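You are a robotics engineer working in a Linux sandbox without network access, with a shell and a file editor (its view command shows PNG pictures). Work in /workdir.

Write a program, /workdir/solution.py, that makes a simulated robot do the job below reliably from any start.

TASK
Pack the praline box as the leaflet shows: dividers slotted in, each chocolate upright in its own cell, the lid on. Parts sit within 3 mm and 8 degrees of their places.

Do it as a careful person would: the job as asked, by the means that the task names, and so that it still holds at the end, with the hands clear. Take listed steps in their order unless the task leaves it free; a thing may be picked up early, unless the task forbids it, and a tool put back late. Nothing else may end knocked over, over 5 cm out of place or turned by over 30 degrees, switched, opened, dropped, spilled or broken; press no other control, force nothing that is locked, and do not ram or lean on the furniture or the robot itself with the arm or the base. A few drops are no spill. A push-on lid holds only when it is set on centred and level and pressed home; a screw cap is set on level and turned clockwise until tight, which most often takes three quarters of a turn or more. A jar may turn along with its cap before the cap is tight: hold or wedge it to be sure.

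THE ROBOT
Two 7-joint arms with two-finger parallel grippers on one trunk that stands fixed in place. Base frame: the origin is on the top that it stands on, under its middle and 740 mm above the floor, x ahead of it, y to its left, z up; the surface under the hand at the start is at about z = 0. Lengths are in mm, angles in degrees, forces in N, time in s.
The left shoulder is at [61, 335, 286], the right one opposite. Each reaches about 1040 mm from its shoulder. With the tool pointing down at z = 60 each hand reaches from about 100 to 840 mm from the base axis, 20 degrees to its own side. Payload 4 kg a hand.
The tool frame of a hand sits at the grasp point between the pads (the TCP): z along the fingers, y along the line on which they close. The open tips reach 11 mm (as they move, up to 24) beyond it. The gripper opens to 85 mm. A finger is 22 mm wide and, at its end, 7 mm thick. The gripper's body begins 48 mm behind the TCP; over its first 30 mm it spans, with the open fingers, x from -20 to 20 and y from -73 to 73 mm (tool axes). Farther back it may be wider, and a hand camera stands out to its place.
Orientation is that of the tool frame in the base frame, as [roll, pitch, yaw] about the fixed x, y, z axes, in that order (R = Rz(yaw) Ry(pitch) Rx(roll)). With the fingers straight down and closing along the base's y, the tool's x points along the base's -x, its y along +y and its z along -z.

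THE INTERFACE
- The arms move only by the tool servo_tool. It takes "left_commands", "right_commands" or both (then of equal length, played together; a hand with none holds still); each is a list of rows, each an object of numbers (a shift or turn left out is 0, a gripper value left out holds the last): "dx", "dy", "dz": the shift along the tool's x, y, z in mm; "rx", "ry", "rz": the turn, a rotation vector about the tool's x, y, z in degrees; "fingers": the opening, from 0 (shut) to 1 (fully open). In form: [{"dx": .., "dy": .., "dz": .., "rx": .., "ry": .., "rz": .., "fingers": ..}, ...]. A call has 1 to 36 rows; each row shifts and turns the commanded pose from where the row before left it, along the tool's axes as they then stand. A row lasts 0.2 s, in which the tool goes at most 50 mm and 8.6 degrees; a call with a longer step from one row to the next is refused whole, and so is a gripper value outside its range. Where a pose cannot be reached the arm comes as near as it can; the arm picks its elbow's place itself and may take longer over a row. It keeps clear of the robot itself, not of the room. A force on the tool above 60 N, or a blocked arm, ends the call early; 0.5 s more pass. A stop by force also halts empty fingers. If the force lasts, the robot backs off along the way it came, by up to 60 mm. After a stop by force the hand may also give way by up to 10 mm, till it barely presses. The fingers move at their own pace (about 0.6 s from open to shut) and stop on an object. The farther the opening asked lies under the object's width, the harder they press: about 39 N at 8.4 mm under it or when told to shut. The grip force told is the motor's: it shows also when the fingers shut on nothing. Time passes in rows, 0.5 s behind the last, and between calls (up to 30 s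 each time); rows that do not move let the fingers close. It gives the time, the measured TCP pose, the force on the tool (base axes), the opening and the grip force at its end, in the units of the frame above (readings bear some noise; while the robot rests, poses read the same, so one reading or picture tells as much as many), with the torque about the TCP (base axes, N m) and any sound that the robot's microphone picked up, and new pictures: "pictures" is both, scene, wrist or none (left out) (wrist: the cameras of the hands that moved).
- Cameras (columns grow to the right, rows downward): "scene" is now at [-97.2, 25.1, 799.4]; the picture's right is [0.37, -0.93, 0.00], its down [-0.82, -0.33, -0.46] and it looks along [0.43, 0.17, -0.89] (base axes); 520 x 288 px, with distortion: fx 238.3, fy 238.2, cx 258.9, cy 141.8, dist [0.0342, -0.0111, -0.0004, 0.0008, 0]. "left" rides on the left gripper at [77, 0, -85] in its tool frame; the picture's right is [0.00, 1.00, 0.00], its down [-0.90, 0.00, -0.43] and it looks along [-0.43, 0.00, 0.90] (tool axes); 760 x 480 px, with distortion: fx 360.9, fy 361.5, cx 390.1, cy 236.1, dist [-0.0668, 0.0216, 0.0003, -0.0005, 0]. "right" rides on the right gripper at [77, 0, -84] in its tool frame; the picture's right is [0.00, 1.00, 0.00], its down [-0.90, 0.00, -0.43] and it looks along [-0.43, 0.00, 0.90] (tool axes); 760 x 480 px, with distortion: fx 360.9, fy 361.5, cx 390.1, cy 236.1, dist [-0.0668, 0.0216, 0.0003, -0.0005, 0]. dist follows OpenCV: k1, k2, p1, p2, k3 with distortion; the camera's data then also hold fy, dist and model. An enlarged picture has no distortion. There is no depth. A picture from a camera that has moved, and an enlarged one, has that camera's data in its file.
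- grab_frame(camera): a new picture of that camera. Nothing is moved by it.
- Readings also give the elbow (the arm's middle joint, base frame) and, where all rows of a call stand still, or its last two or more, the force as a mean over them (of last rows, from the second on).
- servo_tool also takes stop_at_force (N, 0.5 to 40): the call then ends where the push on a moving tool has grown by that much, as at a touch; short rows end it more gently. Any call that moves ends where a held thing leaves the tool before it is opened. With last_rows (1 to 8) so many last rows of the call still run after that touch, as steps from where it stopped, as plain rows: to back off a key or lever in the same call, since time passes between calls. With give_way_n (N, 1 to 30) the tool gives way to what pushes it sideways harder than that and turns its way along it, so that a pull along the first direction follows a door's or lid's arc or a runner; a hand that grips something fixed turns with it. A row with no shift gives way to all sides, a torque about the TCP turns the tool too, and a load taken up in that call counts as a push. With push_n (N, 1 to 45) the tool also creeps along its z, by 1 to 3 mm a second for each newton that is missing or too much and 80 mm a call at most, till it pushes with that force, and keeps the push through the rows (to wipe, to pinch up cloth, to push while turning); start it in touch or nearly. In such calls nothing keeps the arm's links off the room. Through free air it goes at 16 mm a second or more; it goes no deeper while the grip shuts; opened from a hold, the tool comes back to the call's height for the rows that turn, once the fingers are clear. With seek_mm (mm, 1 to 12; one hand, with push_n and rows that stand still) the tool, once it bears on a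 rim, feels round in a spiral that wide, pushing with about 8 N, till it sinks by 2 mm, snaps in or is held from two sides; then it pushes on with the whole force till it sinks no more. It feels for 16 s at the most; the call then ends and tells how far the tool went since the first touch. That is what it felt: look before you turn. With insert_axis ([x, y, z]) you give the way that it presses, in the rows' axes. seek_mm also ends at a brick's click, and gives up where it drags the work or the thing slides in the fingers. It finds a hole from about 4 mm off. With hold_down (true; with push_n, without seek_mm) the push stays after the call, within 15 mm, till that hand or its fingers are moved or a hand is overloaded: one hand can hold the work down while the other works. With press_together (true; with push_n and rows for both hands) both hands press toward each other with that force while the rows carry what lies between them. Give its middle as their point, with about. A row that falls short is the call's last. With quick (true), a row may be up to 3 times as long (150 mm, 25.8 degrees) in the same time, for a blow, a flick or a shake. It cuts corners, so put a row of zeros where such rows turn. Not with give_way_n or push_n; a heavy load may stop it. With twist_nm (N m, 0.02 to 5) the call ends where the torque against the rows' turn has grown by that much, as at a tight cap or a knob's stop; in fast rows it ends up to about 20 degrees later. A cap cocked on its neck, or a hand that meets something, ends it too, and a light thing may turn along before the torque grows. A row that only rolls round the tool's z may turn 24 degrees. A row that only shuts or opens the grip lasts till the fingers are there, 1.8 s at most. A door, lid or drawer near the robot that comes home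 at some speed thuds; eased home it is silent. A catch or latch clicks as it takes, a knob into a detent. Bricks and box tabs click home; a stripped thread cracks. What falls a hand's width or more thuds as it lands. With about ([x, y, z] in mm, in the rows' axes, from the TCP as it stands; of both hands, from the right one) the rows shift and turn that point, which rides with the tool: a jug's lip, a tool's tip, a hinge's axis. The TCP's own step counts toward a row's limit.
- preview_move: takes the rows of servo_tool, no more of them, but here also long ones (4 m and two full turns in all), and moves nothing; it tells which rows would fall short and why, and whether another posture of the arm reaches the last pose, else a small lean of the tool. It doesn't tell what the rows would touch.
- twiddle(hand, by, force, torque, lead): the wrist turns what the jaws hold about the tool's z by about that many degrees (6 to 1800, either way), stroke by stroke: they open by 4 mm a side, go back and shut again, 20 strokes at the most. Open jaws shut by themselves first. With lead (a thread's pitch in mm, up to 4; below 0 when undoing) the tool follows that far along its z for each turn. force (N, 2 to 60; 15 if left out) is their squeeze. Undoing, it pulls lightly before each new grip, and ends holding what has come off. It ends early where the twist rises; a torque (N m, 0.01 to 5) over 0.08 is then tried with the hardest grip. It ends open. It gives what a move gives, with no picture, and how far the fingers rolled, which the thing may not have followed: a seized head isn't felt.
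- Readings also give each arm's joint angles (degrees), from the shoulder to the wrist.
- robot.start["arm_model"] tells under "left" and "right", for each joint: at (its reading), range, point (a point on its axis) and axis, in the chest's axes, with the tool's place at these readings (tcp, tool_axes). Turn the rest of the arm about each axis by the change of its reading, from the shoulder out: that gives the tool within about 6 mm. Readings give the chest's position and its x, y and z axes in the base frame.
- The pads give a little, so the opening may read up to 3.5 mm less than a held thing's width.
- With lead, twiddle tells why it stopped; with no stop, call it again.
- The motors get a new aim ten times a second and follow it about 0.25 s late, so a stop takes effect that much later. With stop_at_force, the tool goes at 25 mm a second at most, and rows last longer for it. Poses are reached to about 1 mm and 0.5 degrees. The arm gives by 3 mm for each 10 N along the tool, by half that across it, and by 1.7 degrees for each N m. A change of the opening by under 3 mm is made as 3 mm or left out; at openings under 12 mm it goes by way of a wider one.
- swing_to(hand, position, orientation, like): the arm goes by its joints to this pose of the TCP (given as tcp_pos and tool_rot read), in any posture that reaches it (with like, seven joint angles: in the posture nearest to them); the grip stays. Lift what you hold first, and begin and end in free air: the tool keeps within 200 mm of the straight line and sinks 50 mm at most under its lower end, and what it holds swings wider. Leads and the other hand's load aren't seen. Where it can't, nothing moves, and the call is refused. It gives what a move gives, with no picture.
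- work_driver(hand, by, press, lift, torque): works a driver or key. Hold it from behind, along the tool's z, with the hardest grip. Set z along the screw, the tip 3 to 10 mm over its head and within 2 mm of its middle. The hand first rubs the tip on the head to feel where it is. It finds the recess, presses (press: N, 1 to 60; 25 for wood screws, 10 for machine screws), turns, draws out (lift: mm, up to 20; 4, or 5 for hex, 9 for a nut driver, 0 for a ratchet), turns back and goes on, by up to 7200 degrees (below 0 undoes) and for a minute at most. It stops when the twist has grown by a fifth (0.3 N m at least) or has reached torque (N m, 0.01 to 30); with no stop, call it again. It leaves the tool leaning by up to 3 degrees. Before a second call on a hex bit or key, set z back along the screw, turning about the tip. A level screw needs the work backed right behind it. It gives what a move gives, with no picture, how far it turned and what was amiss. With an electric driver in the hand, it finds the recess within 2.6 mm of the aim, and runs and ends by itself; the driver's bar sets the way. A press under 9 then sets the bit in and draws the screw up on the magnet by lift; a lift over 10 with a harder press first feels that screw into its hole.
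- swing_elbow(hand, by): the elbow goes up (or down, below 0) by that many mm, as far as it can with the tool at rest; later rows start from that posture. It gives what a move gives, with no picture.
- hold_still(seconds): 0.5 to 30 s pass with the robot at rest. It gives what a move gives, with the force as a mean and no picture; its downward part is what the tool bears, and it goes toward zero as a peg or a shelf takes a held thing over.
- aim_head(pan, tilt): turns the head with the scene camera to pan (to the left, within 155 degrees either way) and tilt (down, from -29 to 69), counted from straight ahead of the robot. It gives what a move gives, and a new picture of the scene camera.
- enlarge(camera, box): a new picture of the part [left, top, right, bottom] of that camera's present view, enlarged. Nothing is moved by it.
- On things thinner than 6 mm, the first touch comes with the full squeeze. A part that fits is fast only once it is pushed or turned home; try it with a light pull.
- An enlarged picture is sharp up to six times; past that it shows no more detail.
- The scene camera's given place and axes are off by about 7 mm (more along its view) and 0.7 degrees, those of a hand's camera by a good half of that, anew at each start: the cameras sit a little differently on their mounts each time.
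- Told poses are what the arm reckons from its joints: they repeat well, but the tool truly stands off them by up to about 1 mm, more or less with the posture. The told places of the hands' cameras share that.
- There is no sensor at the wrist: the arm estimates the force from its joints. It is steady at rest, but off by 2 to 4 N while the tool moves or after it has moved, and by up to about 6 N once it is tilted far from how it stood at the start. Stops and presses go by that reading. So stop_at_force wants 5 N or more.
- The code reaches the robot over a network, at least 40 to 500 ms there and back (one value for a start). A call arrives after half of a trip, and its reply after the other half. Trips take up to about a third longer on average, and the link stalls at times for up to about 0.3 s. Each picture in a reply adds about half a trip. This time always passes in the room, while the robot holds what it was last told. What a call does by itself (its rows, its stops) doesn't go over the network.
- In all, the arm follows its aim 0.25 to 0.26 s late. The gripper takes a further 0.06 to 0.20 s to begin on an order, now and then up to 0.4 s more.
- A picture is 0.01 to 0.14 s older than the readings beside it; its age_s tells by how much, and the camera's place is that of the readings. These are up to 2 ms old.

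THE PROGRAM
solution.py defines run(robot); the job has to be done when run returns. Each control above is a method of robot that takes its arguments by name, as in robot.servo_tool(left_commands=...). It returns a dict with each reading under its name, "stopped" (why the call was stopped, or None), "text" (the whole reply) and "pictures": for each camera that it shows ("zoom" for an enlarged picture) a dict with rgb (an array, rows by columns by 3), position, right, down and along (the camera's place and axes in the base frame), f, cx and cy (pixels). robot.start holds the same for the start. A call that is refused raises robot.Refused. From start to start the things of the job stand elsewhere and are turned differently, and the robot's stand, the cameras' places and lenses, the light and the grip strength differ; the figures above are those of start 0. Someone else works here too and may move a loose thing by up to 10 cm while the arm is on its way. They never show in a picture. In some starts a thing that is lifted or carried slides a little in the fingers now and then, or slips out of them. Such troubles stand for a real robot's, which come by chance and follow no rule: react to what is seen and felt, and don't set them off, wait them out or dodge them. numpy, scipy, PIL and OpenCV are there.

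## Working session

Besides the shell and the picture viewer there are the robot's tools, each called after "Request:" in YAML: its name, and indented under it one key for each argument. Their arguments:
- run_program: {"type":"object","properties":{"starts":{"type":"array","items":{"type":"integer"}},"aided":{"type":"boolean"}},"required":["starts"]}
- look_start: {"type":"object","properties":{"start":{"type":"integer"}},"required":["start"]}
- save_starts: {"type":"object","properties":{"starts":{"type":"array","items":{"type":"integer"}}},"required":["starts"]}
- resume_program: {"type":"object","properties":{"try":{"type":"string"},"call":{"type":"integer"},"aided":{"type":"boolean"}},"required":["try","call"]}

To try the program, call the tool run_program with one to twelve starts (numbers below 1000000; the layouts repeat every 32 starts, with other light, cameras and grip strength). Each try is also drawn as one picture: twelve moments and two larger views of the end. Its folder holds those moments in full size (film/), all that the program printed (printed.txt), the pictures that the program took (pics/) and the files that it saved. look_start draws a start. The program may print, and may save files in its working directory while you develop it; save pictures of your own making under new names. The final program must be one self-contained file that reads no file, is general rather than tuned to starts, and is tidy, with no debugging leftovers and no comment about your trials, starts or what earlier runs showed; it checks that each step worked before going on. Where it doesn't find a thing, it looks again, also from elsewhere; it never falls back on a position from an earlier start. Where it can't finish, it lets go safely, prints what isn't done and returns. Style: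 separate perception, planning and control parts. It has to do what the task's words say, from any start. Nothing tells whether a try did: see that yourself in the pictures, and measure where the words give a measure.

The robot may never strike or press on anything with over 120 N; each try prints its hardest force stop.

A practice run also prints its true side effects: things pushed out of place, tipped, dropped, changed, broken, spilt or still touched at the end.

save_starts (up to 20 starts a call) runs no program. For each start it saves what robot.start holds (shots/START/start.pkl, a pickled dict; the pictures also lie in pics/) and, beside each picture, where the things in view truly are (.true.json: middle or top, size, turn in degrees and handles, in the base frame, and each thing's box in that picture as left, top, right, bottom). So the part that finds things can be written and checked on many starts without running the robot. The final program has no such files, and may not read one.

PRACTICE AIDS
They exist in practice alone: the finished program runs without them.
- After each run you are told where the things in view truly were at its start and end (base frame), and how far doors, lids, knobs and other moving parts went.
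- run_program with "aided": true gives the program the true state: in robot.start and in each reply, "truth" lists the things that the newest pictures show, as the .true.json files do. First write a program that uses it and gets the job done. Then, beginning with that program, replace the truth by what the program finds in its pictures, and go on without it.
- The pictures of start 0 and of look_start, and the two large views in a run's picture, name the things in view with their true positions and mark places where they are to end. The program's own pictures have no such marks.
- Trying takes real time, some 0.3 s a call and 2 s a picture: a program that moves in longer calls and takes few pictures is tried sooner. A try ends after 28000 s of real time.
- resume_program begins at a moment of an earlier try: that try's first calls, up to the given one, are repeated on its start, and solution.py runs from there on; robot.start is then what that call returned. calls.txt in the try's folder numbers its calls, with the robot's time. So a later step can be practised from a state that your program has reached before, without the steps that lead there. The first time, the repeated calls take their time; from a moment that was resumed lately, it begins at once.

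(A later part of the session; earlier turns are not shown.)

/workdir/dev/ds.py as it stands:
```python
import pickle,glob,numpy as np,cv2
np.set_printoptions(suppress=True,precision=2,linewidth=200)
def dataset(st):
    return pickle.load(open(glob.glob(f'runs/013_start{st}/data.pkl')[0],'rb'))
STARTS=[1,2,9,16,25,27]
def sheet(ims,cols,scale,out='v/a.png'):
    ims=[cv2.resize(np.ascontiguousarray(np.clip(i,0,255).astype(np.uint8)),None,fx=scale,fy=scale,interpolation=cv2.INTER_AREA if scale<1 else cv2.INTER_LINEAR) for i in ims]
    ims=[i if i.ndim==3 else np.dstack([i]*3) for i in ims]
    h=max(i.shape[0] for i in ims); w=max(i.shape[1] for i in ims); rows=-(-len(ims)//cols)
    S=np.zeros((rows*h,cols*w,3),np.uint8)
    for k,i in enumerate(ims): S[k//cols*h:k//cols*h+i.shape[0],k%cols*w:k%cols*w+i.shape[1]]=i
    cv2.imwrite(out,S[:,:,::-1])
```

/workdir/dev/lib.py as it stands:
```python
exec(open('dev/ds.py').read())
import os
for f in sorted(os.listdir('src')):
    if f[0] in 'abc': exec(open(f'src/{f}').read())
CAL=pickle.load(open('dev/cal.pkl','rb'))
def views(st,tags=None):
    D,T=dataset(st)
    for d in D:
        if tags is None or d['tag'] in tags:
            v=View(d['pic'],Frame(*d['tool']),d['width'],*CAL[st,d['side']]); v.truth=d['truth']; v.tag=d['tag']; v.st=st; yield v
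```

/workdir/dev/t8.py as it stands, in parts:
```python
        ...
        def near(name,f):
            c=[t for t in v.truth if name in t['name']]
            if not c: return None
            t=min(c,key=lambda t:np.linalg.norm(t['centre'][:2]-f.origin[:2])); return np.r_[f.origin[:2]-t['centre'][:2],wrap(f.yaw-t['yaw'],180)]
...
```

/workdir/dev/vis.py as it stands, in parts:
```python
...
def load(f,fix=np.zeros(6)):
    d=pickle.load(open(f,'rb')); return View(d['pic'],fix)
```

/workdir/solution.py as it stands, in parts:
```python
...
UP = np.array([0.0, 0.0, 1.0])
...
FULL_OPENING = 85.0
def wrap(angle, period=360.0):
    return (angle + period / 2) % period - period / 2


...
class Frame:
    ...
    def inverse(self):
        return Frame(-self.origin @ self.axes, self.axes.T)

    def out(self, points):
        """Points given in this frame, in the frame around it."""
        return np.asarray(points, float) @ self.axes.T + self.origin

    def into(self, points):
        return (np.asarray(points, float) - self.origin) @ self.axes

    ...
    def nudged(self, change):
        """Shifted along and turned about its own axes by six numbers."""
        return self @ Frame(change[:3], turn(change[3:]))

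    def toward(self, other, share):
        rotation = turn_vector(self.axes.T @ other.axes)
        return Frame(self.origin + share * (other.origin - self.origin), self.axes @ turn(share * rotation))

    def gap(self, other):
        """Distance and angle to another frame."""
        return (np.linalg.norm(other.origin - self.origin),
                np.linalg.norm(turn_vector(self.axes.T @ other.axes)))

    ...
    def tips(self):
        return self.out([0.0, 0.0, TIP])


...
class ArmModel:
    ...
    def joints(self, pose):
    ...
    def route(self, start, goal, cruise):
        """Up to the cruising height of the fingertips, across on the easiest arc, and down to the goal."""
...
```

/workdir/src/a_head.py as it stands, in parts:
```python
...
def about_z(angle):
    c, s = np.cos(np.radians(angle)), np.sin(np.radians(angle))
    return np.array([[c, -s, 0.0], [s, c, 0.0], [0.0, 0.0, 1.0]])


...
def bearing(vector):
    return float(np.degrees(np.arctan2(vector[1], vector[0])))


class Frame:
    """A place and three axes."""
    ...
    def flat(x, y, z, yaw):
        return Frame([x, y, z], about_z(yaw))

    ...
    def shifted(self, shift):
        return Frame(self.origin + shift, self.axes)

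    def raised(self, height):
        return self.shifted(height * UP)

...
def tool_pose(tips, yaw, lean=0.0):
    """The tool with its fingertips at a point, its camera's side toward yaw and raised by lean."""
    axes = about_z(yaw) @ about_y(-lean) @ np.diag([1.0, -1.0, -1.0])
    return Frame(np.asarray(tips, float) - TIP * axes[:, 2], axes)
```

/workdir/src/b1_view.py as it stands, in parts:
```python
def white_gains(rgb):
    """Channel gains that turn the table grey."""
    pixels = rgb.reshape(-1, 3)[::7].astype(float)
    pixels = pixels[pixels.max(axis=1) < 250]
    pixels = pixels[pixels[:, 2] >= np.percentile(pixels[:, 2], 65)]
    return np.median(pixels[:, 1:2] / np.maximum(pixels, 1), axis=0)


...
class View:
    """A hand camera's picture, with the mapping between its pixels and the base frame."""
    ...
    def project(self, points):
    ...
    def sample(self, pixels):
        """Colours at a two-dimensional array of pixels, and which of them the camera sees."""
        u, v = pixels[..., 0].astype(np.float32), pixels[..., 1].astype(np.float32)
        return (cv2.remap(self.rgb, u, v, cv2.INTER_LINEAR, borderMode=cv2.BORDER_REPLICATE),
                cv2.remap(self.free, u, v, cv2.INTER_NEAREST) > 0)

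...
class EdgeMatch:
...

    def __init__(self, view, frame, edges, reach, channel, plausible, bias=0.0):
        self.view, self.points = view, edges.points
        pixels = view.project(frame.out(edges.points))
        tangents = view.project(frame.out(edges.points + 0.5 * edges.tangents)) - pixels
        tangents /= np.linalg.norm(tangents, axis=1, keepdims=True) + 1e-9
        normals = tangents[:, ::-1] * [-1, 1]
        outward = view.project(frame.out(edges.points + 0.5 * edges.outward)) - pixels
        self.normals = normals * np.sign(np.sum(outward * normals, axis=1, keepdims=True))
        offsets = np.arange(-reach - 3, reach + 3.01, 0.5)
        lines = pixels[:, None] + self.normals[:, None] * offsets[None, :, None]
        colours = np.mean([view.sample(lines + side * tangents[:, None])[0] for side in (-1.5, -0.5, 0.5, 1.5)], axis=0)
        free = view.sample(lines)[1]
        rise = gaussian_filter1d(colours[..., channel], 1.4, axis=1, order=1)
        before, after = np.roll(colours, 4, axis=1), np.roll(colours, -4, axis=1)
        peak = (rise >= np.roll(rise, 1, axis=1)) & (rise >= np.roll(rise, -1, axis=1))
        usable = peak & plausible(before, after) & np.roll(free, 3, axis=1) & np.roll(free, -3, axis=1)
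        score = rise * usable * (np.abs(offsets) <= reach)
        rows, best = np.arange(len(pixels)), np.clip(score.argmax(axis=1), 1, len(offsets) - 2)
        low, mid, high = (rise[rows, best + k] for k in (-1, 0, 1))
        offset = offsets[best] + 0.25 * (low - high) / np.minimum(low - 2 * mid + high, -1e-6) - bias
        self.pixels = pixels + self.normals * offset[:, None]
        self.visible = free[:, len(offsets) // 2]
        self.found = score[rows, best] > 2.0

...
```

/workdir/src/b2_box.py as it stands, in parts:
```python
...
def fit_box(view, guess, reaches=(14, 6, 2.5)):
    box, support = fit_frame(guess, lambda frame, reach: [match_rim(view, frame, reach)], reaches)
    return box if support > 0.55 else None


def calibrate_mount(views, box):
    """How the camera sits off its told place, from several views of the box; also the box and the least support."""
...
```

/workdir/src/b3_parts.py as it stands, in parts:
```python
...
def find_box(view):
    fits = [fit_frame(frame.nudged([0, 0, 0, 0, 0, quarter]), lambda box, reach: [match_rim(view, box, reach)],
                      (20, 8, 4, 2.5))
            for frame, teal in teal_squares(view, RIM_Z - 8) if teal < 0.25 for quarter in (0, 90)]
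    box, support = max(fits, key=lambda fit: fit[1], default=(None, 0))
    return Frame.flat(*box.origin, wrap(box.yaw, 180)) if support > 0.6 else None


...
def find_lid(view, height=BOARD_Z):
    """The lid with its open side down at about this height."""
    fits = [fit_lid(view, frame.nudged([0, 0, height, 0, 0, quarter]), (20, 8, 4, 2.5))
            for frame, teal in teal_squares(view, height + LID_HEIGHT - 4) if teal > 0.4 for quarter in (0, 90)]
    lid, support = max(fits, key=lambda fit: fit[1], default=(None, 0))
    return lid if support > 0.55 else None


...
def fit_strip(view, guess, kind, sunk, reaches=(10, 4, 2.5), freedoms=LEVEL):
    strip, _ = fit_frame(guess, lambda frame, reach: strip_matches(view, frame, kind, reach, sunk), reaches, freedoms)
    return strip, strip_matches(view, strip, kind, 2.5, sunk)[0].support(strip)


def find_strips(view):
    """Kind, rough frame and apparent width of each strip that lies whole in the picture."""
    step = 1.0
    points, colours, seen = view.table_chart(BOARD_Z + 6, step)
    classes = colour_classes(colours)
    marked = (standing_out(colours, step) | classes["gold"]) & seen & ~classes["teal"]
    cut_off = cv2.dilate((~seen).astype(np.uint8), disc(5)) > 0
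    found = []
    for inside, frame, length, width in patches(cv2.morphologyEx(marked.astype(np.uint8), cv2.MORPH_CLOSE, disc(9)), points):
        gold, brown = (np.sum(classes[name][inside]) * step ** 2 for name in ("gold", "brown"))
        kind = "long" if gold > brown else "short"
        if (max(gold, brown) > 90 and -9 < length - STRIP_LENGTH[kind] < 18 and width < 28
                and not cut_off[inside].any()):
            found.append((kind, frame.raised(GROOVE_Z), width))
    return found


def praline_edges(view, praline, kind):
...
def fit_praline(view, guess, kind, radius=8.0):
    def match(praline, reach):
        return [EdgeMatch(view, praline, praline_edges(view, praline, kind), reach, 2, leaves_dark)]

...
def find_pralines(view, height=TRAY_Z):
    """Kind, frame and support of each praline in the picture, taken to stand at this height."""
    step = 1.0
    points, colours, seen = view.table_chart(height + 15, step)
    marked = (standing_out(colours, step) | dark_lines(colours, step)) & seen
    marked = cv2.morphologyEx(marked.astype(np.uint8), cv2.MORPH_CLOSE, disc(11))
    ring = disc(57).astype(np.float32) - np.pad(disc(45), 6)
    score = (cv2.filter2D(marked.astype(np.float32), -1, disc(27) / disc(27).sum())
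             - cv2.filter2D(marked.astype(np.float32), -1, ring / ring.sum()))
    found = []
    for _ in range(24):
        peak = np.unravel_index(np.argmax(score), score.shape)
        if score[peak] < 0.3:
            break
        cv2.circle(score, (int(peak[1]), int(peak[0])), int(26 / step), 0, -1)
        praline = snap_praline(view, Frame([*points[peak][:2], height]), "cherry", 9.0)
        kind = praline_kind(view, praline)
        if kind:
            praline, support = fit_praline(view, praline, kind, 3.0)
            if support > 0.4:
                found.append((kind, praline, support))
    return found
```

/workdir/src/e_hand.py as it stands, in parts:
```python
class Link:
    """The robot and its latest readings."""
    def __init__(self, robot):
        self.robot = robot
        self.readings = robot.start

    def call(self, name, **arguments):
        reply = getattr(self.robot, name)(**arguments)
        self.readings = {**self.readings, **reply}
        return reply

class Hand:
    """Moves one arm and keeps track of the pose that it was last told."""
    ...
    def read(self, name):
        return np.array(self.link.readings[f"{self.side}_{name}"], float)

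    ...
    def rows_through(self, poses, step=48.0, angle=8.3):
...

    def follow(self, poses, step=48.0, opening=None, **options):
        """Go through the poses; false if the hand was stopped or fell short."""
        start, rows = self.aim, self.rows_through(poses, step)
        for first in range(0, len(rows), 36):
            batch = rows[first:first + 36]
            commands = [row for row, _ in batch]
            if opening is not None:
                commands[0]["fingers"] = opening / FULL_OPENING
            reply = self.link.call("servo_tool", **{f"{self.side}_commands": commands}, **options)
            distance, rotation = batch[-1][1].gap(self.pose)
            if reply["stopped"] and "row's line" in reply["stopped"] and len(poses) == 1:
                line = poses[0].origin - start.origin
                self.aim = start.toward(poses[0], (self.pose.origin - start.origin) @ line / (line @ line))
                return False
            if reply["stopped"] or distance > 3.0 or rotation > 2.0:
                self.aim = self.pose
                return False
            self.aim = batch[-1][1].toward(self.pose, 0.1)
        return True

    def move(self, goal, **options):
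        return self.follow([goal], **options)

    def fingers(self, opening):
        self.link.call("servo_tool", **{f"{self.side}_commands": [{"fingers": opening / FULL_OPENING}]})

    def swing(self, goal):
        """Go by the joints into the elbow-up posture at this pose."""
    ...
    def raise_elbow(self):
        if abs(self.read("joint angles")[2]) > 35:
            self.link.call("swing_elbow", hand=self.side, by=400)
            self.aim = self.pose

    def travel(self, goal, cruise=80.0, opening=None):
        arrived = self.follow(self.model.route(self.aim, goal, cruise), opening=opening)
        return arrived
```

View /workdir/v/a.png

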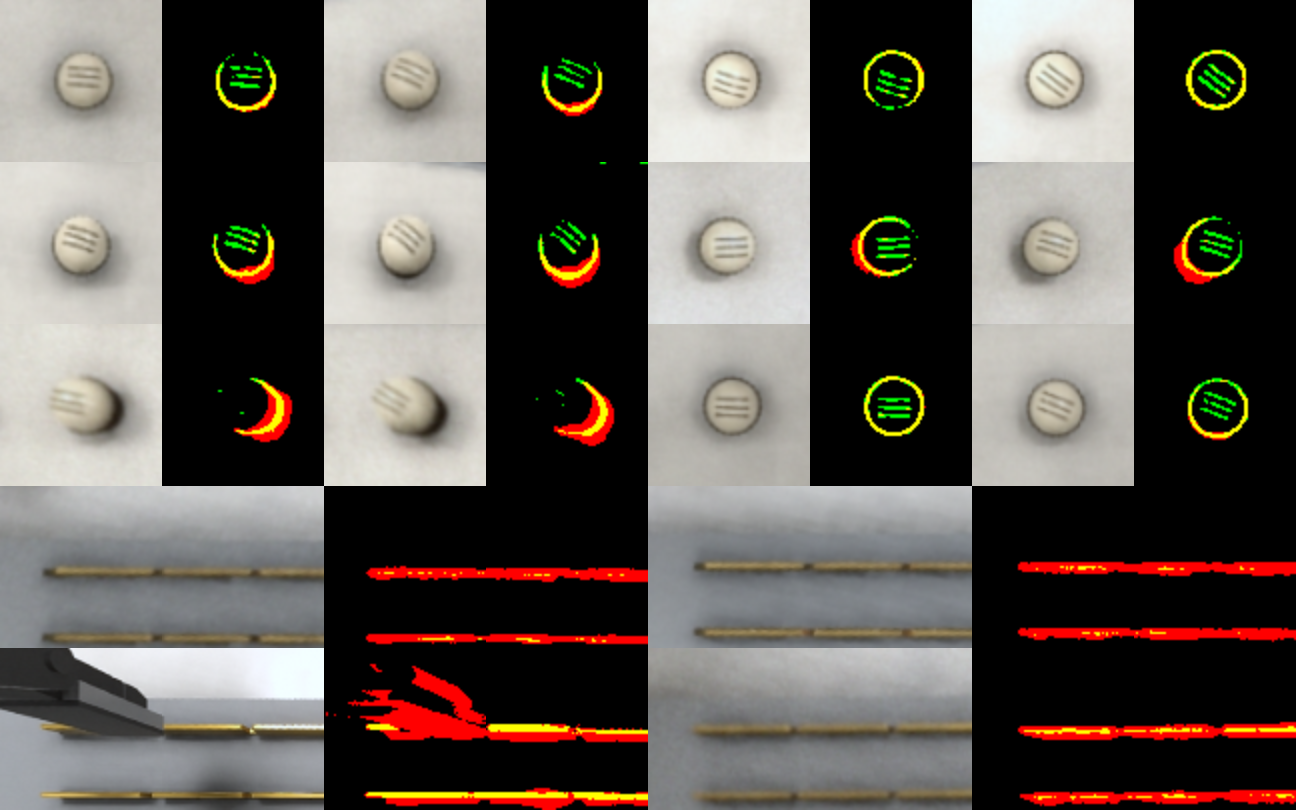

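```bash
cd /workdir; python3 - <<'E'
s=open('src/b3_parts.py').read()
s=s.replace('''praline_edges(view, praline, kind), reach, 2, leaves_dark)]''','''praline_edges(view, praline, kind), reach, 2)]''')
s=s.replace('"cherry", 9.0)','"cherry", 5.0)').replace("if support > 0.4:","if support > 0.45:")
s=s.replace('''        gold, brown = (np.sum(classes[name][inside]) * step ** 2 for name in ("gold", "brown"))
        kind = "long" if gold > brown else "short"
        if (max(gold, brown) > 90 and -9 < length - STRIP_LENGTH[kind] < 18 and width < 28
                and not cut_off[inside].any()):
''','''        red, green, blue = colours[inside].T
        warm = red - blue > 0.15 * red + 3
        kind = "long" if np.sum((green - blue)[warm]) > 0.5 * np.sum((red - blue)[warm]) else "short"
        if (warm.sum() * step ** 2 > 200 and -6 < length - STRIP_LENGTH[kind] < 18 and width < 28
                and not cut_off[inside].any()):
''')
open('src/b3_parts.py','w').write(s)
s=open('src/b1_view.py').read()
s=s.replace("channel, plausible, bias=0.0):","channel, plausible=None, bias=0.0):")
s=s.replace('''        before, after = np.roll(colours, 4, axis=1), np.roll(colours, -4, axis=1)
''','')
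s=s.replace('''        usable = peak & plausible(before, after) & np.roll(free, 3, axis=1) & np.roll(free, -3, axis=1)
''','''        usable = peak & np.roll(free, 3, axis=1) & np.roll(free, -3, axis=1)
        if plausible:
            usable &= plausible(np.roll(colours, 4, axis=1), np.roll(colours, -4, axis=1))
''')
open('src/b1_view.py','w').write(s)
E
python3 dev/t8.py 2>&1 | grep -v "^('[cfhp]"| tail -40
```

```text
miss 1 24 choc white [415. 350.]
BAD 2 2 survey hazelnut [ 410.02 -282.52    4.  ] [ 12.02 196.48  76.  ] 0.48
miss 2 15 choc white [383. 333.]
miss 2 18 choc white [382. 348.]
BAD 2 21 calib white [ 250.58 -200.58    4.  ] [ 10.58 341.42  36.  ] 0.46
miss 9 2 survey white [681. 282.]
miss 9 2 survey white [678. 334.]
miss 9 15 choc white [406. 351.]
miss 9 17 choc pistachio [415. 441.]
miss 9 18 choc white [406. 364.]
miss 9 18 choc white [417. 440.]
BAD 16 2 survey pistachio [ 240.02 -641.48    4.  ] [ -4.98   6.52 -16.  ] 0.6
miss 16 2 survey pistachio [744. 270.]
BAD 16 3 survey white [ 228.58 -566.23    4.  ] [-8.42  1.77 24.  ] 0.48
miss 16 3 survey white [710. 136.]
miss 16 13 strip long [316. 232.]
miss 16 18 choc white [400. 345.]
miss 25 3 survey white [715. 125.]
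miss 25 3 survey white [697. 186.]
miss 25 18 choc white [375. 356.]
miss 27 0 survey white [19. 68.]
miss 27 0 survey white [ 32. 134.]
miss 27 1 survey white [ 50. 220.]
miss 27 1 survey white [ 61. 275.]
miss 27 6 survey white [666. 224.]
miss 27 6 survey white [655. 279.]
miss 27 7 survey white [689.  69.]
miss 27 18 calib white [638. 316.]
miss 27 20 lid long [679. 211.]
miss 27 21 choc white [392. 345.]
miss 27 24 choc white [392. 358.]
('lid', False) 9 rms [0.77 1.48 0.58] max 3.2 s [1. 1. 1. 1.]
('lid', True) 17 rms [1.49 1.34 0.49] max 3.8 s [1. 1. 1. 1.]
('long', False) 11 rms [1.8  1.44 0.57] max 3.0 s [ 5.59  7.   13.   15.8 ]
('long', True) 27 rms [2.09 0.77 0.47] max 4.2 s [ 5.46  6.17  7.67 12.13]
('short', False) 13 rms [1.57 1.45 0.72] max 3.7 s [ 5.    6.89 12.   13.13]
('short', True) 37 rms [2.21 1.25 0.49] max 5.4 s [ 5.53  5.86  6.75 11.28]
('white', False) 23 rms [ 1.21  1.08 20.87] max 4.3 s [0.48 0.57 0.81 1.  ]
('white', True) 38 rms [ 1.87  1.58 22.36] max 6.3 s [0.65 0.69 0.92 1.  ]
38.07950735092163
```

```bash
cd /workdir; cat > src/d_plan.py <<'E'
CAMERA_IN_TOOL = np.array([77.0, 0.0, -85.0])
CLEAR_SIGHT = np.array([-0.276, 0.0, 0.961])   # from the camera, just past the fingertips
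LEANS = (0, 5, -5, 10, -10, 15, -15, 20, -20, 25, 30, 35, 40)


def leaflet_keep_out(box):
    """Distance to the space behind the box in which the leaflet leans back."""
    foot = box.origin[0] + 125
    normal = np.array([-np.cos(np.radians(18)), 0.0, np.sin(np.radians(18))])
    return lambda points: np.maximum.reduce([(points - [foot, 0, 0]) @ normal, points[:, 2] - 275,
                                             np.abs(points[:, 1] - box.origin[1]) - 345])


def viewing_pose(point, distance, yaw, lean):
    pose = tool_pose([0, 0, 0], yaw, lean)
    return pose.shifted(point - pose.out(CAMERA_IN_TOOL + distance * CLEAR_SIGHT))


def easiest_view(model, point, distance, yaws):
    poses = [viewing_pose(point, distance, yaw, lean) for yaw in yaws for lean in (14, 7, 0, -8, -16, 22)]
    return min(poses, key=lambda pose: model.strain(pose) + 0.004 * abs(pose.lean - 14))


def calibration_poses(model, box):
    """Views of the box from all round, near and far, in the middle and at the sides of the picture."""
    middle = box.out(RIM_Z * UP)
    azimuth = bearing(middle - model.shoulder)
    return [easiest_view(model, middle + about_z(azimuth + yaw)[:, 1] * aside, distance, [azimuth + yaw])
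            for yaw, distance, aside in ((-95, 175, 0), (-40, 260, 90), (-10, 260, -110), (10, 175, 0),
                                         (40, 260, 110), (95, 175, 0))]


def lookouts(model, low):
    """Poses from which this arm's half of the table is searched."""
    if low:
        spots = [(x, y, 180) for y in (90, 290, 490, 690) for x in (120, 250, 380)]
    else:
        spots = [(340, 190, 310), (170, 190, 310), (170, 550, 310), (340, 550, 310)]
    poses = [min((tool_pose([x, model.sign * y, z], yaw, lean) for yaw in (0, 45, -45, 90, -90) for lean in (13, 0)),
                 key=lambda pose: model.strain(pose) + 0.002 * abs(pose.yaw) + 0.01 * (13 - pose.lean))
             for x, y, z in spots]
    return [pose for pose in poses if model.strain(pose) < 0.9]


def parking_pose(model):
    return tool_pose([200, model.sign * 660, 320], model.sign * 60)


def corner_drop(lean):
    """How far a leaning pad's corner lies under the middle of its tip."""
    return 11 * abs(np.sin(np.radians(lean)))


def strip_grips():
    """Tool poses in a standing strip's frame, each with a cost."""
    depth = BOARD_Z + 2.3 - GROOVE_Z
    return [(tool_pose([offset, 0, depth + corner_drop(lean)], yaw, lean), 0.012 * abs(lean - 2) + 0.012 * abs(offset))
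            for yaw in (0, 180) for lean in LEANS for offset in (0, 15, -15, 30, -30, 42, -42)]


def lid_grips():
    return [(tool_pose([0, 0, LID_HEIGHT + 2.5 + corner_drop(lean)], yaw, lean), 0.02 * abs(lean))
            for yaw in (90, -90) for lean in LEANS if abs(lean) <= 20]


def slot_frame(kind, sign):
    """A seated strip's frame in the box's."""
    if kind == "long":
        return Frame.flat(sign * PITCH[0] / 2, 0, FLOOR_Z, 90)
    return Frame.flat(0, sign * PITCH[1] / 2, FLOOR_Z, 0)


def half_turned(frame):
    return frame @ Frame.flat(0, 0, 0, 180)


class Transfer:
    """A way to carry a part: the arm, the tool's pose in the part's frame, and the part's goal in the box's."""

    def __init__(self, side, part, grip, goal, cost):
        self.side, self.part, self.grip, self.goal, self.cost = side, part, grip, goal, cost


def effort(model, pose):
    """The cost of going down to this pose; infinite where the arm cannot."""
    strain = max(model.strain(pose), model.strain(pose.raised(50)))
    return strain if strain < 1 else np.inf


def plan_transfer(models, side_costs, parts, grips, goals, box):
    """The cheapest transfer of one of the parts to one of the goals, or None."""
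    options = []
    for side, model in models.items():
        for grip, grip_cost in grips:
            pick, part = min(((effort(model, part @ grip), part) for part in parts), key=lambda pair: pair[0])
            if np.isfinite(pick):
                options += [Transfer(side, part, grip, goal,
                                     side_costs[side] + grip_cost + pick + effort(model, box @ goal @ grip))
                            for goal in goals]
    return min((option for option in options if np.isfinite(option.cost)), key=lambda option: option.cost, default=None)


E
cat > dev/t12.py <<'E'
exec(open('dev/lib.py').read()); exec(open('src/d_plan.py').read())
import json,time
LAY={}
for st in range(32):
    T={}
    for f in glob.glob(f'shots/{st}/pics/*.true.json'):
        j=json.load(open(f)); j=j if isinstance(j,list) else j.get('things',j.get('truth'))
        for t in j: T[(t['name'],*t['centre'])]=t
    LAY[st]=list(T.values())
pickle.dump(LAY,open('dev/lay.pkl','wb'))
print([ (st,len([t for t in L if any(k in t['name'] for k in('strip',))]),len([t for t in L if t['name'] in('praline box','packing jig')]),len([t for t in L if t['size'][0]==29])) for st,L in LAY.items()])
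E
python3 dev/t12.py; sed -n 1,30p tab.py | head -30
```

```text
[(0, 3, 1, 9), (1, 4, 1, 9), (2, 4, 2, 7), (3, 4, 0, 9), (4, 4, 1, 9), (5, 4, 2, 9), (6, 4, 0, 9), (7, 4, 1, 9), (8, 4, 0, 9), (9, 4, 0, 9), (10, 4, 0, 9), (11, 4, 2, 7), (12, 1, 2, 9), (13, 4, 1, 9), (14, 4, 0, 9), (15, 4, 0, 9), (16, 4, 0, 9), (17, 3, 1, 9), (18, 4, 2, 9), (19, 2, 1, 9), (20, 1, 2, 9), (21, 4, 0, 9), (22, 4, 0, 9), (23, 4, 1, 9), (24, 4, 1, 9), (25, 4, 0, 9), (26, 3, 0, 9), (27, 4, 0, 9), (28, 4, 0, 9), (29, 2, 2, 9), (30, 3, 0, 9), (31, 4, 1, 9)]
import json,pickle,sys,numpy as np
for s in range(32):
    st=pickle.load(open(f'shots/{s}/start.pkl','rb'))
    th={}
    for c in ['scene','left','right']:
        for t in json.load(open(f'shots/{s}/pics/000_{c}.true.json'))['things']:
            th[(t['name'],tuple(t['centre']))]=t
    print('==',s,'L',st['left_tcp_pos'],'R',st['right_tcp_pos'],st.get('head pan, tilt'))
    o=[]
    for (n,c),t in sorted(th.items()):
        if any(k in n for k in ['box','lid','board','leaflet']): o.append(f"{n.split()[-1]}{[int(v) for v in c]}{[int(v) for v in t['size']]}y{int(t['yaw'])}")
    print('  ',' '.join(o))
    print('  ',' '.join(f"{n.split()[0]}{[int(v) for v in c]}{int(t['size'][0])}y{int(t['yaw'])}" for (n,c),t in sorted(th.items()) if 'strip' in n))
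    print('  ',' '.join(f"{n[:4]}{[int(v) for v in c[:2]]}" for (n,c),t in sorted(th.items()) if not any(k in n for k in ['box','lid','board','leaflet','strip'])), set(tuple(t['size']) for (n,c),t in th.items() if not any(k in n for k in ['box','lid','board','leaflet','strip'])))
```

```bash
cd /workdir; df -h . | tail -1; du -sh runs; ls runs/013_start1/pics | head -8; head -8 runs/013_start1/calls.txt | cut -c1-160
python3 - <<'E'
s=open('src/e_hand.py').read()
s=s.replace('''        self.readings = robot.start

    def call(self, name, **arguments):
        reply = getattr(self.robot, name)(**arguments)
''','''        self.readings = robot.start

    def call(self, name, **arguments):
        reply = getattr(self.robot, name)(**arguments)
        DBG.called(name, reply)  # DBG
''')
a=s.index('    def follow('); b=s.index('    def move(')
s=s[:a]+'''    def play(self, commands, **options):
        return self.link.call("servo_tool", **{f"{self.side}_commands": commands}, **options)

    def is_at(self, goal):
        distance, rotation = goal.gap(self.pose)
        return distance < 1.5 and rotation < 1.0

    def follow(self, poses, step=48.0, opening=None):
        """Go through the poses; false if the hand was stopped or fell short."""
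        rows = self.rows_through(poses, step)
        for first in range(0, len(rows), 36):
            batch = rows[first:first + 36]
            commands, goal = [row for row, _ in batch], batch[-1][1]
            if opening is not None:
                commands[0]["fingers"] = opening / FULL_OPENING
            reply = self.play(commands)
            if not reply["stopped"] and not self.is_at(goal):
                DBG.say("lag", self.side, goal.gap(self.pose), [k for k in reply if "reach" in k])  # DBG
                reply = self.play([{"dx": 0.0}] * 3)
            if reply["stopped"] or goal.gap(self.pose)[0] > 3 or goal.gap(self.pose)[1] > 2:
                DBG.say("SHORT", self.side, goal.gap(self.pose), reply["stopped"], self.read("joint angles"), self.model.joints(goal))  # DBG
                self.aim = self.pose
                return False
            self.aim = goal.toward(self.pose, 0.1)
        return True

    def feel(self, goal, force=6.0, step=2.0):
        """Go straight toward the goal till something resists; true if it did."""
        start = self.aim
        line = goal.origin - start.origin
        step = max(step, np.linalg.norm(line) / 35)
        reply = self.play([row for row, _ in self.rows_through([goal], step)], stop_at_force=force)
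        share = (self.pose.origin - start.origin) @ line / (line @ line)
        self.aim = start.toward(goal, share) if reply["stopped"] else goal
        if self.aim.gap(self.pose)[0] > 4:
            self.aim = self.pose
        return bool(reply["stopped"])

'''+s[b:]
s=s.replace('''        self.link.call("servo_tool", **{f"{self.side}_commands": [{"fingers": opening / FULL_OPENING}]})
''','''        self.play([{"fingers": opening / FULL_OPENING}])
''')
a=s.index('    def travel(')
s=s[:a]+'''    def travel(self, goal, cruise=80.0, opening=None):
        """Go up, across and down to the goal; false if the hand could not get there."""
        self.raise_elbow()
        if self.follow(self.model.route(self.aim, goal, cruise), opening=opening):
            return True
        self.move(self.aim.raised(max(0.0, 200 - self.aim.tips[2])))
        return self.swing(goal.raised(max(0.0, 200 - goal.tips[2]))) and self.move(goal, opening=opening)

    def look(self):
        picture = self.link.call("grab_frame", camera=self.side)["pictures"][self.side]
        if self.gains is None:
            self.gains = white_gains(picture["rgb"])
        DBG.looked(self, picture)  # DBG
        return View(picture, self.pose, self.width, self.mount, self.gains)


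'''
open('src/e_hand.py','w').write(s)
E
cat > dev/dbg.py <<'E'
import pickle, sys
np.set_printoptions(suppress=True, precision=2, linewidth=220)


class DBG:
    calls = 0
    time = 0
    truth = None
    meta = []
    log = open("log.txt", "w")

    @classmethod
    def called(cls, name, reply):
        cls.calls += 1
        cls.time = reply.get("time", cls.time)
        if name == "grab_frame":
            cls.truth = reply.get("truth")

    @classmethod
    def say(cls, *what):
        what = [np.round(np.array(w, float), 2) if isinstance(w, (float, tuple)) else w for w in what]
        print(f"[{cls.calls} {cls.time:.0f}]", *what, file=cls.log, flush=True)

    @classmethod
    def looked(cls, hand, picture):
        cls.meta.append(dict(call=cls.calls, side=hand.side, tag=sys._getframe(2).f_code.co_name,
                             pic={k: v for k, v in picture.items() if k != "rgb"}, tool=(hand.pose.origin, hand.pose.axes),
                             width=hand.width, mount=hand.mount.copy(), gains=hand.gains, truth=cls.truth))
        pickle.dump(cls.meta, open("meta.pkl", "wb"))

    @classmethod
    def true(cls, name, near):
        c = [t for t in cls.truth or [] if name in t["name"]]
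        if not c:
            return ""
        t = min(c, key=lambda t: np.linalg.norm(t["centre"] - near.origin))
        return f"TRUE {t['centre']} {t['yaw']} tilt {t['tilt']}"


def fr(frame):
    return f"{frame.origin} {Rotation.from_matrix(frame.axes).as_euler('xyz', degrees=True)}"


E
cat > build.py <<'E'
import os,sys
final='final' in sys.argv[1:]
extra=[a for a in sys.argv[1:] if a!='final']
parts=[open('src/'+f).read() for f in sorted(os.listdir('src')) if f.endswith('.py')]
if not final: parts.insert(1,open('dev/dbg.py').read())
s='\n\n\n'.join(p.strip('\n') for p in parts+[open(e).read() for e in extra])+'\n'
if final: s=''.join(l for l in s.splitlines(True) if not l.rstrip().endswith('# DBG'))
compile(s,'solution.py','exec'); open('solution.py','w').write(s); print(len(s.splitlines()),'lines')
E
cat > src/f_pack.py <<'E'
class Setback(Exception):
    """A step did not work out; it can be tried again."""


class Packer:
    def __init__(self, robot):
        self.link = Link(robot)
        self.hands = {side: Hand(self.link, side, robot.start) for side in ("right", "left")}
        self.working = None
        self.calibrated = set()
        self.box = None
        self.sightings = Sightings()

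    # Getting about

    def park(self, hand):
        hand.travel(parking_pose(hand.model), cruise=150)

    def use(self, side):
        """Give the table to one hand; the other keeps out of its way."""
        if self.working not in (None, side):
            self.park(self.hands[self.working])
        self.working = side
        return self.hands[side]

    def go(self, hand, pose, **options):
        if not hand.travel(pose, **options):
            raise Setback("the hand could not get there")

    def get_ready(self):
        for hand in self.hands.values():
            hand.move(hand.aim.raised(max(0.0, 380 - hand.aim.origin[2])), opening=FULL_OPENING)
        waiting = list(self.hands.values())
        for _ in range(2):
            waiting = [hand for hand in waiting if not hand.swing(parking_pose(hand.model))]
        for hand in waiting:
            self.park(hand)

    # Looking for things

    def set_box(self, box):
        if self.box is not None:
            box = Frame.flat(*box.origin, self.box.yaw + wrap(box.yaw - self.box.yaw, 180))
        else:
            for hand in self.hands.values():
                hand.model.keep_out = leaflet_keep_out(box)
        self.box = box

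    def take_stock(self, view):
        box = find_box(view)
        if box is not None and (self.box is None or box.gap(self.box)[0] > 8):
            self.set_box(box)
        self.sightings.update(view, self.box)

    def search(self, enough):
        """Look over the table, from high up and then from closer, till enough is known."""
        sides = sorted(self.hands, key=lambda side: side != self.working)
        for low in (False, True):
            for side in sides:
                for pose in lookouts(self.hands[side].model, low):
                    hand = self.use(side)
                    if hand.travel(pose, cruise=150, opening=FULL_OPENING):
                        self.take_stock(hand.look())
                    if enough():
                        return True
            sides.reverse()
        return False

    def calibrate(self, side):
        hand = self.use(side)
        for _ in range(3):
            views = []
            for pose in calibration_poses(hand.model, self.box):
                if hand.model.strain(pose) < 1 and hand.travel(pose, cruise=100, opening=FULL_OPENING):
                    views.append(hand.look())
            box = next(filter(None, map(find_box, reversed(views))), None)
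            if box is None:
                self.find_box_anew()
                continue
            mount, box, support = calibrate_mount(views, box)
            self.set_box(box)
            DBG.say("calib", side, len(views), mount, fr(box), support)  # DBG
            if support > 0.6 and len(views) >= 4:
                hand.mount = mount
                self.calibrated.add(side)
                return
        raise Setback("the camera could not be set by the box")

    def find_box_anew(self):
        old = self.box
        if not self.search(lambda: self.box is not old):
            raise Setback("the box is not to be seen")

    def ready_hand(self, side):
        if side not in self.calibrated:
            self.calibrate(side)
        return self.use(side)

    def sight_box(self, view):
        """Update the box's place from this picture; true if it is about where it was."""
        box = fit_box(view, self.box) or find_box(view)
        if box is None:
            raise Setback("the box is not where it was")
        stayed = np.linalg.norm(box.origin - self.box.origin) < 4 and abs(wrap(box.yaw - self.box.yaw, 180)) < 3
        self.set_box(box)
        return stayed

    def plan(self, parts, grips, goals):
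        models = {side: hand.model for side, hand in self.hands.items()}
        costs = {side: 0.0 if side == self.working else 0.12 for side in models}
        transfer = plan_transfer(models, costs, parts, grips, goals, self.box)
        if transfer is None:
            raise Setback("no arm reaches it")
        return transfer


E
cat > src/b4_sight.py <<'E'
class Sightings:
    """The loose parts as last seen: kind, frame and how steeply the camera looked at them."""

    def __init__(self):
        self.parts = []

    def of(self, kind):
        return [frame for name, frame, _ in self.parts if name == kind]

    def forget(self, frame):
        self.parts = [part for part in self.parts if np.linalg.norm(part[1].origin - frame.origin) > 14]

    def update(self, view, box):
        def steepness(frame):
            sight = view.camera.origin - frame.origin
            return sight[2] / np.linalg.norm(sight)

        def in_plain_view(kind, frame):
            reach = 20 if kind in PROFILES else 85
            points = frame.out([[reach * x, (reach if kind == "lid" else 20) * y, 18] for x in (-1, 0, 1) for y in (-1, 1)])
            return steepness(frame) > 0.85 and view.sample(view.project(points)[None])[1].all()

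        lid = find_lid(view)
        seen = [(kind, frame) for kind, frame, _ in find_strips(view) + find_pralines(view)]
        seen = [(kind, frame) for kind, frame in seen if steepness(frame) > 0.7 and on_table(frame)
                and not any(covers(square, frame) for square in (box, lid) if square is not None)]
        seen += [("lid", lid)] if lid is not None else []
        kept = [part for part in self.parts if not in_plain_view(*part[:2])]
        for kind, frame in seen:
            same = [part for part in kept if part[0] == kind and np.linalg.norm(part[1].origin - frame.origin) < 14]
            if all(steepness(frame) > steep - 0.05 for _, _, steep in same):
                kept = [part for part in kept if part not in same] + [(kind, frame, steepness(frame))]
        self.parts = kept


def on_table(frame):
    return -20 < frame.origin[0] < 580 and abs(frame.origin[1]) < 830


def covers(square, frame):
    """Whether a frame lies within the box or the lid."""
    return bool(np.all(np.abs(square.into(frame.origin)[:2]) < LID_HALF + 3))


E
cat > dev/x11.py <<'E'
def strip_test(self, kind, sign):
    slot = slot_frame(kind, sign)
    if not self.sightings.of(kind): self.search(lambda: self.sightings.of(kind))
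    for _ in range(4):
        transfer = self.plan(self.sightings.of(kind), strip_grips(), [slot, half_turned(slot)])
        DBG.say("plan", kind, transfer.side, transfer.cost, transfer.grip.tips, transfer.grip.yaw, transfer.grip.lean, transfer.goal.yaw)
        hand = self.ready_hand(transfer.side)
        self.go(hand, (transfer.part @ transfer.grip).raised(45), opening=36)
        view = hand.look()
        strip, support = fit_strip(view, transfer.part, kind, BOARD_Z - GROOVE_Z)
        DBG.say("strip", fr(strip), support, DBG.true(kind, strip))
        if support > 0.5: break
        self.sightings.forget(transfer.part); self.take_stock(view)
        if not self.sightings.of(kind): self.search(lambda: self.sightings.of(kind))
    pick = strip @ transfer.grip
    hand.follow([pick.raised(20), pick], step=20, opening=16)
    hand.fingers(0)
    self.sightings.forget(transfer.part)
    hold = hand.pose.inverse() @ strip
    DBG.say("grip", hand.width, hand.read("grasp_force"), fr(strip.inverse() @ hand.pose), hand.read("ft_force"))
    hand.move(hand.aim.raised(14), step=7)
    DBG.say("lift F", hand.read("ft_force"))
    def tool(dx, dy, z): return (self.box @ transfer.goal).nudged([dx, dy, z - FLOOR_Z, 0, 0, 0]) @ hold.inverse()
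    cam = np.sign(transfer.grip.axes[0, 0]); inward = -np.sign((transfer.goal.axes[:, 1] @ transfer.goal.origin))
    self.go(hand, tool(-12 * cam, 10 * inward, 62), cruise=80)
    for k in range(2):
        view = hand.look(); self.sight_box(view)
        held, support = fit_strip(view, view.tool @ hold, kind, 0.0, (5, 2.5, 2))
        h2, s2 = fit_strip(view, view.tool @ hold, kind, 0.0, (5, 2.5, 2), (0, 1, 2, 5))
        DBG.say("held", fr((view.tool @ hold).inverse() @ held), support, "z", fr((view.tool @ hold).inverse() @ h2), hand.width, DBG.true(kind, held))
        if k == 0:
            hold = view.tool.inverse() @ held
            hand.move(tool(0, 0, 54), step=10)
    def misfit(view):
        e = (self.box @ transfer.goal).inverse() @ view.tool @ hold
        a = np.radians(e.yaw) * 72
        return f"along {e.origin[0]*cam:.2f} lat {e.origin[1]+a:.2f} {e.origin[1]-a:.2f} z {e.origin[2]+FLOOR_Z:.1f} pitch {e.lean:.2f}"
    DBG.say("above", misfit(view))
    for attempt in range(8):
        hit = hand.feel(tool(0, 0, FLOOR_Z - 2), 6)
        view = hand.look(); self.sight_box(view)
        h2, s2 = fit_strip(view, view.tool @ hold, kind, 0.0, (4, 2.5, 2))
        z = (view.tool @ hold).origin[2]
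        DBG.say("down", hit, misfit(view), "F", hand.read("ft_force"), "refit", fr((view.tool @ hold).inverse() @ h2), s2, DBG.true(kind, h2))
        if z < FLOOR_Z + 2: break
        hand.move(tool(0, 0, z + 3))
    hand.fingers(16)
    hand.move(hand.aim.raised(50))
    view = hand.look(); DBG.say("end", DBG.true(kind, h2), DBG.true("praline box", h2))


def run(robot):
    self = Packer(robot)
    self.get_ready()
    self.search(lambda: self.box is not None and len(self.sightings.of("long")) == 2 and len(self.sightings.of("short")) == 2)
    DBG.say([(k, f.origin[:2].round()) for k, f, _ in self.sightings.parts])
    for kind in ("long", "short"):
        for sign in (1, -1):
            strip_test(self, kind, sign)
E
python3 build.py dev/x11.py
```

```text
/dev/vda        252G  2.0G   80G   3% /
448M	runs
000_left.json
000_left.png
000_right.json
000_right.png
000_scene.json
000_scene.png
008_right.json
008_right.png
1 1.3 s servo_tool
2 2.5 s servo_tool
3 9.7 s swing_to
4 16.5 s swing_to
5 19.2 s servo_tool
6 19.7 s grab_frame
7 22.5 s servo_tool
8 23.0 s grab_frame
1114 lines
```

Request:
run_program:
  starts: [1,7,18]
  aided: true

```text
start 1: the program crashed; ended at 174 s after 82 calls; force stops 0; side effects: none; picture: runs/014_start1/film.png
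truly, at the start (base frame, mm): long divider strip middle [110.0, 625.0, 22.0], turned -110.0 degrees; long divider strip middle [141.0, 613.0, 22.0], turned -110.0 degrees; short divider strip middle [172.0, 602.0, 22.0], turned -110.0 degrees; short divider strip middle [203.0, 591.0, 22.0], turned -110.0 degrees; ribboned lid middle [300.0, 555.0, 38.0], turned -110.0 degrees; cherry bonbon middle [217.0, -15.0, 16.0], turned -77.0 degrees; pistachio praline middle [252.0, -171.0, 16.0], turned -37.0 degrees; white truffle middle [234.0, -93.0, 16.0], turned 3.0 degrees; hazelnut praline middle [312.0, -75.0, 16.0], turned 43.0 degrees; foil bonbon middle [330.0, -153.0, 16.0], turned 83.0 degrees; hazelnut praline middle [295.0, 3.0, 16.0], turned 123.0 degrees; white truffle middle [166.0, -108.0, 16.0], turned 163.0 degrees; pistachio praline middle [184.0, -186.0, 16.0], turned -157.0 degrees; cherry bonbon middle [148.0, -30.0, 16.0], turned -117.0 degrees; praline box middle [275.0, 235.0, 34.0], turned -90.0 degrees; praline leaflet middle [550.0, 238.0, 133.0], turned -91.0 degrees
truly, at the end (base frame, mm): long divider strip middle [110.0, 625.0, 22.0], turned -110.0 degrees; ribboned lid middle [300.0, 555.0, 38.0], turned -110.0 degrees; cherry bonbon middle [217.0, -15.0, 16.0], turned -77.0 degrees; pistachio praline middle [252.0, -171.0, 16.0], turned -37.0 degrees; white truffle middle [234.0, -93.0, 16.0], turned 3.0 degrees; hazelnut praline middle [312.0, -75.0, 16.0], turned 43.0 degrees; foil bonbon middle [330.0, -153.0, 16.0], turned 83.0 degrees; hazelnut praline middle [295.0, 3.0, 16.0], turned 123.0 degrees; white truffle middle [166.0, -108.0, 16.0], turned 163.0 degrees; pistachio praline middle [184.0, -186.0, 16.0], turned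 -157.0 degrees; cherry bonbon middle [148.0, -30.0, 16.0], turned -117.0 degrees; praline box middle [275.0, 235.0, 34.0], turned -90.0 degrees; packing jig middle [275.0, 235.0, 13.0], turned -90.0 degrees; praline tray middle [254.0, -89.0, 6.0], turned -77.0 degrees; praline leaflet middle [550.0, 238.0, 133.0], turned -91.0 degrees; divider board middle [235.0, 579.0, 10.0], turned -110.0 degrees
Traceback (most recent call last):
  File "solution.py", line 1114, in run
    strip_test(self, kind, sign)
    ~~~~~~~~~~^^^^^^^^^^^^^^^^^^
  File "solution.py", line 1062, in strip_test
    hand = self.ready_hand(transfer.side)
  File "solution.py", line 1035, in ready_hand
    self.calibrate(side)
    ~~~~~~~~~~~~~~^^^^^^
  File "solution.py", line 1026, in calibrate
    raise Setback("the camera could not be set by the box")
<run_path>.Setback: the camera could not be set by the box

start 7: the program crashed; ended at 273 s after 171 calls; force stops 0; side effects: pb short0 is still touched; picture: runs/014_start7/film.png
truly, at the start (base frame, mm): long divider strip middle [169.0, 319.0, 22.0], turned -85.0 degrees; long divider strip middle [202.0, 322.0, 22.0], turned -85.0 degrees; short divider strip middle [235.0, 325.0, 22.0], turned -85.0 degrees; short divider strip middle [267.0, 328.0, 22.0], turned -85.0 degrees; ribboned lid middle [370.0, 337.0, 38.0], turned -85.0 degrees; cherry bonbon middle [300.0, -279.0, 16.0], turned -87.0 degrees; pistachio praline middle [309.0, -438.0, 16.0], turned -47.0 degrees; white truffle middle [305.0, -359.0, 16.0], turned -7.0 degrees; hazelnut praline middle [385.0, -354.0, 16.0], turned 33.0 degrees; foil bonbon middle [389.0, -434.0, 16.0], turned 73.0 degrees; hazelnut praline middle [380.0, -274.0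, 16.0], turned 113.0 degrees; white truffle middle [235.0, -363.0, 16.0], turned 153.0 degrees; pistachio praline middle [239.0, -443.0, 16.0], turned -167.0 degrees; cherry bonbon middle [230.0, -283.0, 16.0], turned -127.0 degrees; praline leaflet middle [611.0, -95.0, 133.0], turned -93.0 degrees; praline box middle [325.0, -15.0, 34.0], turned -90.0 degrees
truly, at the end (base frame, mm): long divider strip middle [145.0, 279.0, 1.0], turned -85.0 degrees; long divider strip middle [359.0, -2.0, 38.0], turned 92.0 degrees; short divider strip middle [459.0, 11.0, 62.0], turned 0.0 degrees; short divider strip middle [267.0, 328.0, 22.0], turned -85.0 degrees; ribboned lid middle [370.0, 336.0, 38.0], turned -85.0 degrees; cherry bonbon middle [300.0, -279.0, 16.0], turned -87.0 degrees; pistachio praline middle [309.0, -438.0, 16.0], turned -47.0 degrees; white truffle middle [305.0, -359.0, 16.0], turned -7.0 degrees; hazelnut praline middle [385.0, -354.0, 16.0], turned 33.0 degrees; foil bonbon middle [389.0, -434.0, 16.0], turned 73.0 degrees; hazelnut praline middle [380.0, -274.0, 16.0], turned 113.0 degrees; white truffle middle [235.0, -363.0, 16.0], turned 153.0 degrees; pistachio praline middle [239.0, -443.0, 16.0], turned -167.0 degrees; cherry bonbon middle [230.0, -283.0, 16.0], turned -127.0 degrees; praline box middle [325.0, -14.0, 34.0], turned -90.0 degrees; packing jig middle [325.0, -15.0, 13.0], turned -90.0 degrees
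Traceback (most recent call last):
  File "solution.py", line 1114, in run
    strip_test(self, kind, sign)
    ~~~~~~~~~~^^^^^^^^^^^^^^^^^^
  File "solution.py", line 1082, in strip_test
    view = hand.look(); self.sight_box(view)
                        ~~~~~~~~~~~~~~^^^^^^
  File "solution.py", line 1042, in sight_box
    raise Setback("the box is not where it was")
<run_path>.Setback: the box is not where it was

start 18: the program ran to its end; ended at 176 s after 123 calls; force stops 0; side effects: none; picture: runs/014_start18/film.png
truly, at the start (base frame, mm): long divider strip middle [202.0, 350.0, 22.0], turned -90.0 degrees; long divider strip middle [235.0, 351.0, 22.0], turned -90.0 degrees; short divider strip middle [268.0, 351.0, 22.0], turned -90.0 degrees; short divider strip middle [301.0, 351.0, 22.0], turned -90.0 degrees; ribboned lid middle [404.0, 352.0, 38.0], turned -90.0 degrees; cherry bonbon middle [327.0, -193.0, 16.0], turned -104.0 degrees; pistachio praline middle [288.0, -348.0, 16.0], turned -64.0 degrees; white truffle middle [308.0, -271.0, 16.0], turned -24.0 degrees; hazelnut praline middle [385.0, -290.0, 16.0], turned 16.0 degrees; foil bonbon middle [366.0, -368.0, 16.0], turned 56.0 degrees; hazelnut praline middle [405.0, -213.0, 16.0], turned 96.0 degrees; white truffle middle [240.0, -253.0, 16.0], turned 136.0 degrees; pistachio praline middle [220.0, -331.0, 16.0], turned 176.0 degrees; cherry bonbon middle [259.0, -176.0, 16.0], turned -144.0 degrees; praline box middle [325.0, 35.0, 34.0], turned -90.0 degrees; packing jig middle [325.0, 35.0, 13.0], turned -90.0 degrees
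truly, at the end (base frame, mm): long divider strip middle [347.0, 35.0, 31.0], turned -90.0 degrees; long divider strip middle [302.0, 35.0, 31.0], turned -90.0 degrees; short divider strip middle [324.0, 59.0, 31.0], turned -180.0 degrees; short divider strip middle [324.0, 11.0, 43.0], turned 180.0 degrees; ribboned lid middle [405.0, 352.0, 38.0], turned -90.0 degrees; cherry bonbon middle [327.0, -193.0, 16.0], turned -104.0 degrees; pistachio praline middle [288.0, -348.0, 16.0], turned -64.0 degrees; white truffle middle [308.0, -271.0, 16.0], turned -24.0 degrees; hazelnut praline middle [385.0, -290.0, 16.0], turned 16.0 degrees; foil bonbon middle [366.0, -368.0, 16.0], turned 56.0 degrees; hazelnut praline middle [405.0, -213.0, 16.0], turned 96.0 degrees; white truffle middle [240.0, -253.0, 16.0], turned 136.0 degrees; pistachio praline middle [220.0, -331.0, 16.0], turned 176.0 degrees; cherry bonbon middle [259.0, -176.0, 16.0], turned -144.0 degrees; praline box middle [324.0, 35.0, 34.0], turned -90.0 degrees; packing jig middle [325.0, 35.0, 13.0], turned -90.0 degrees
```

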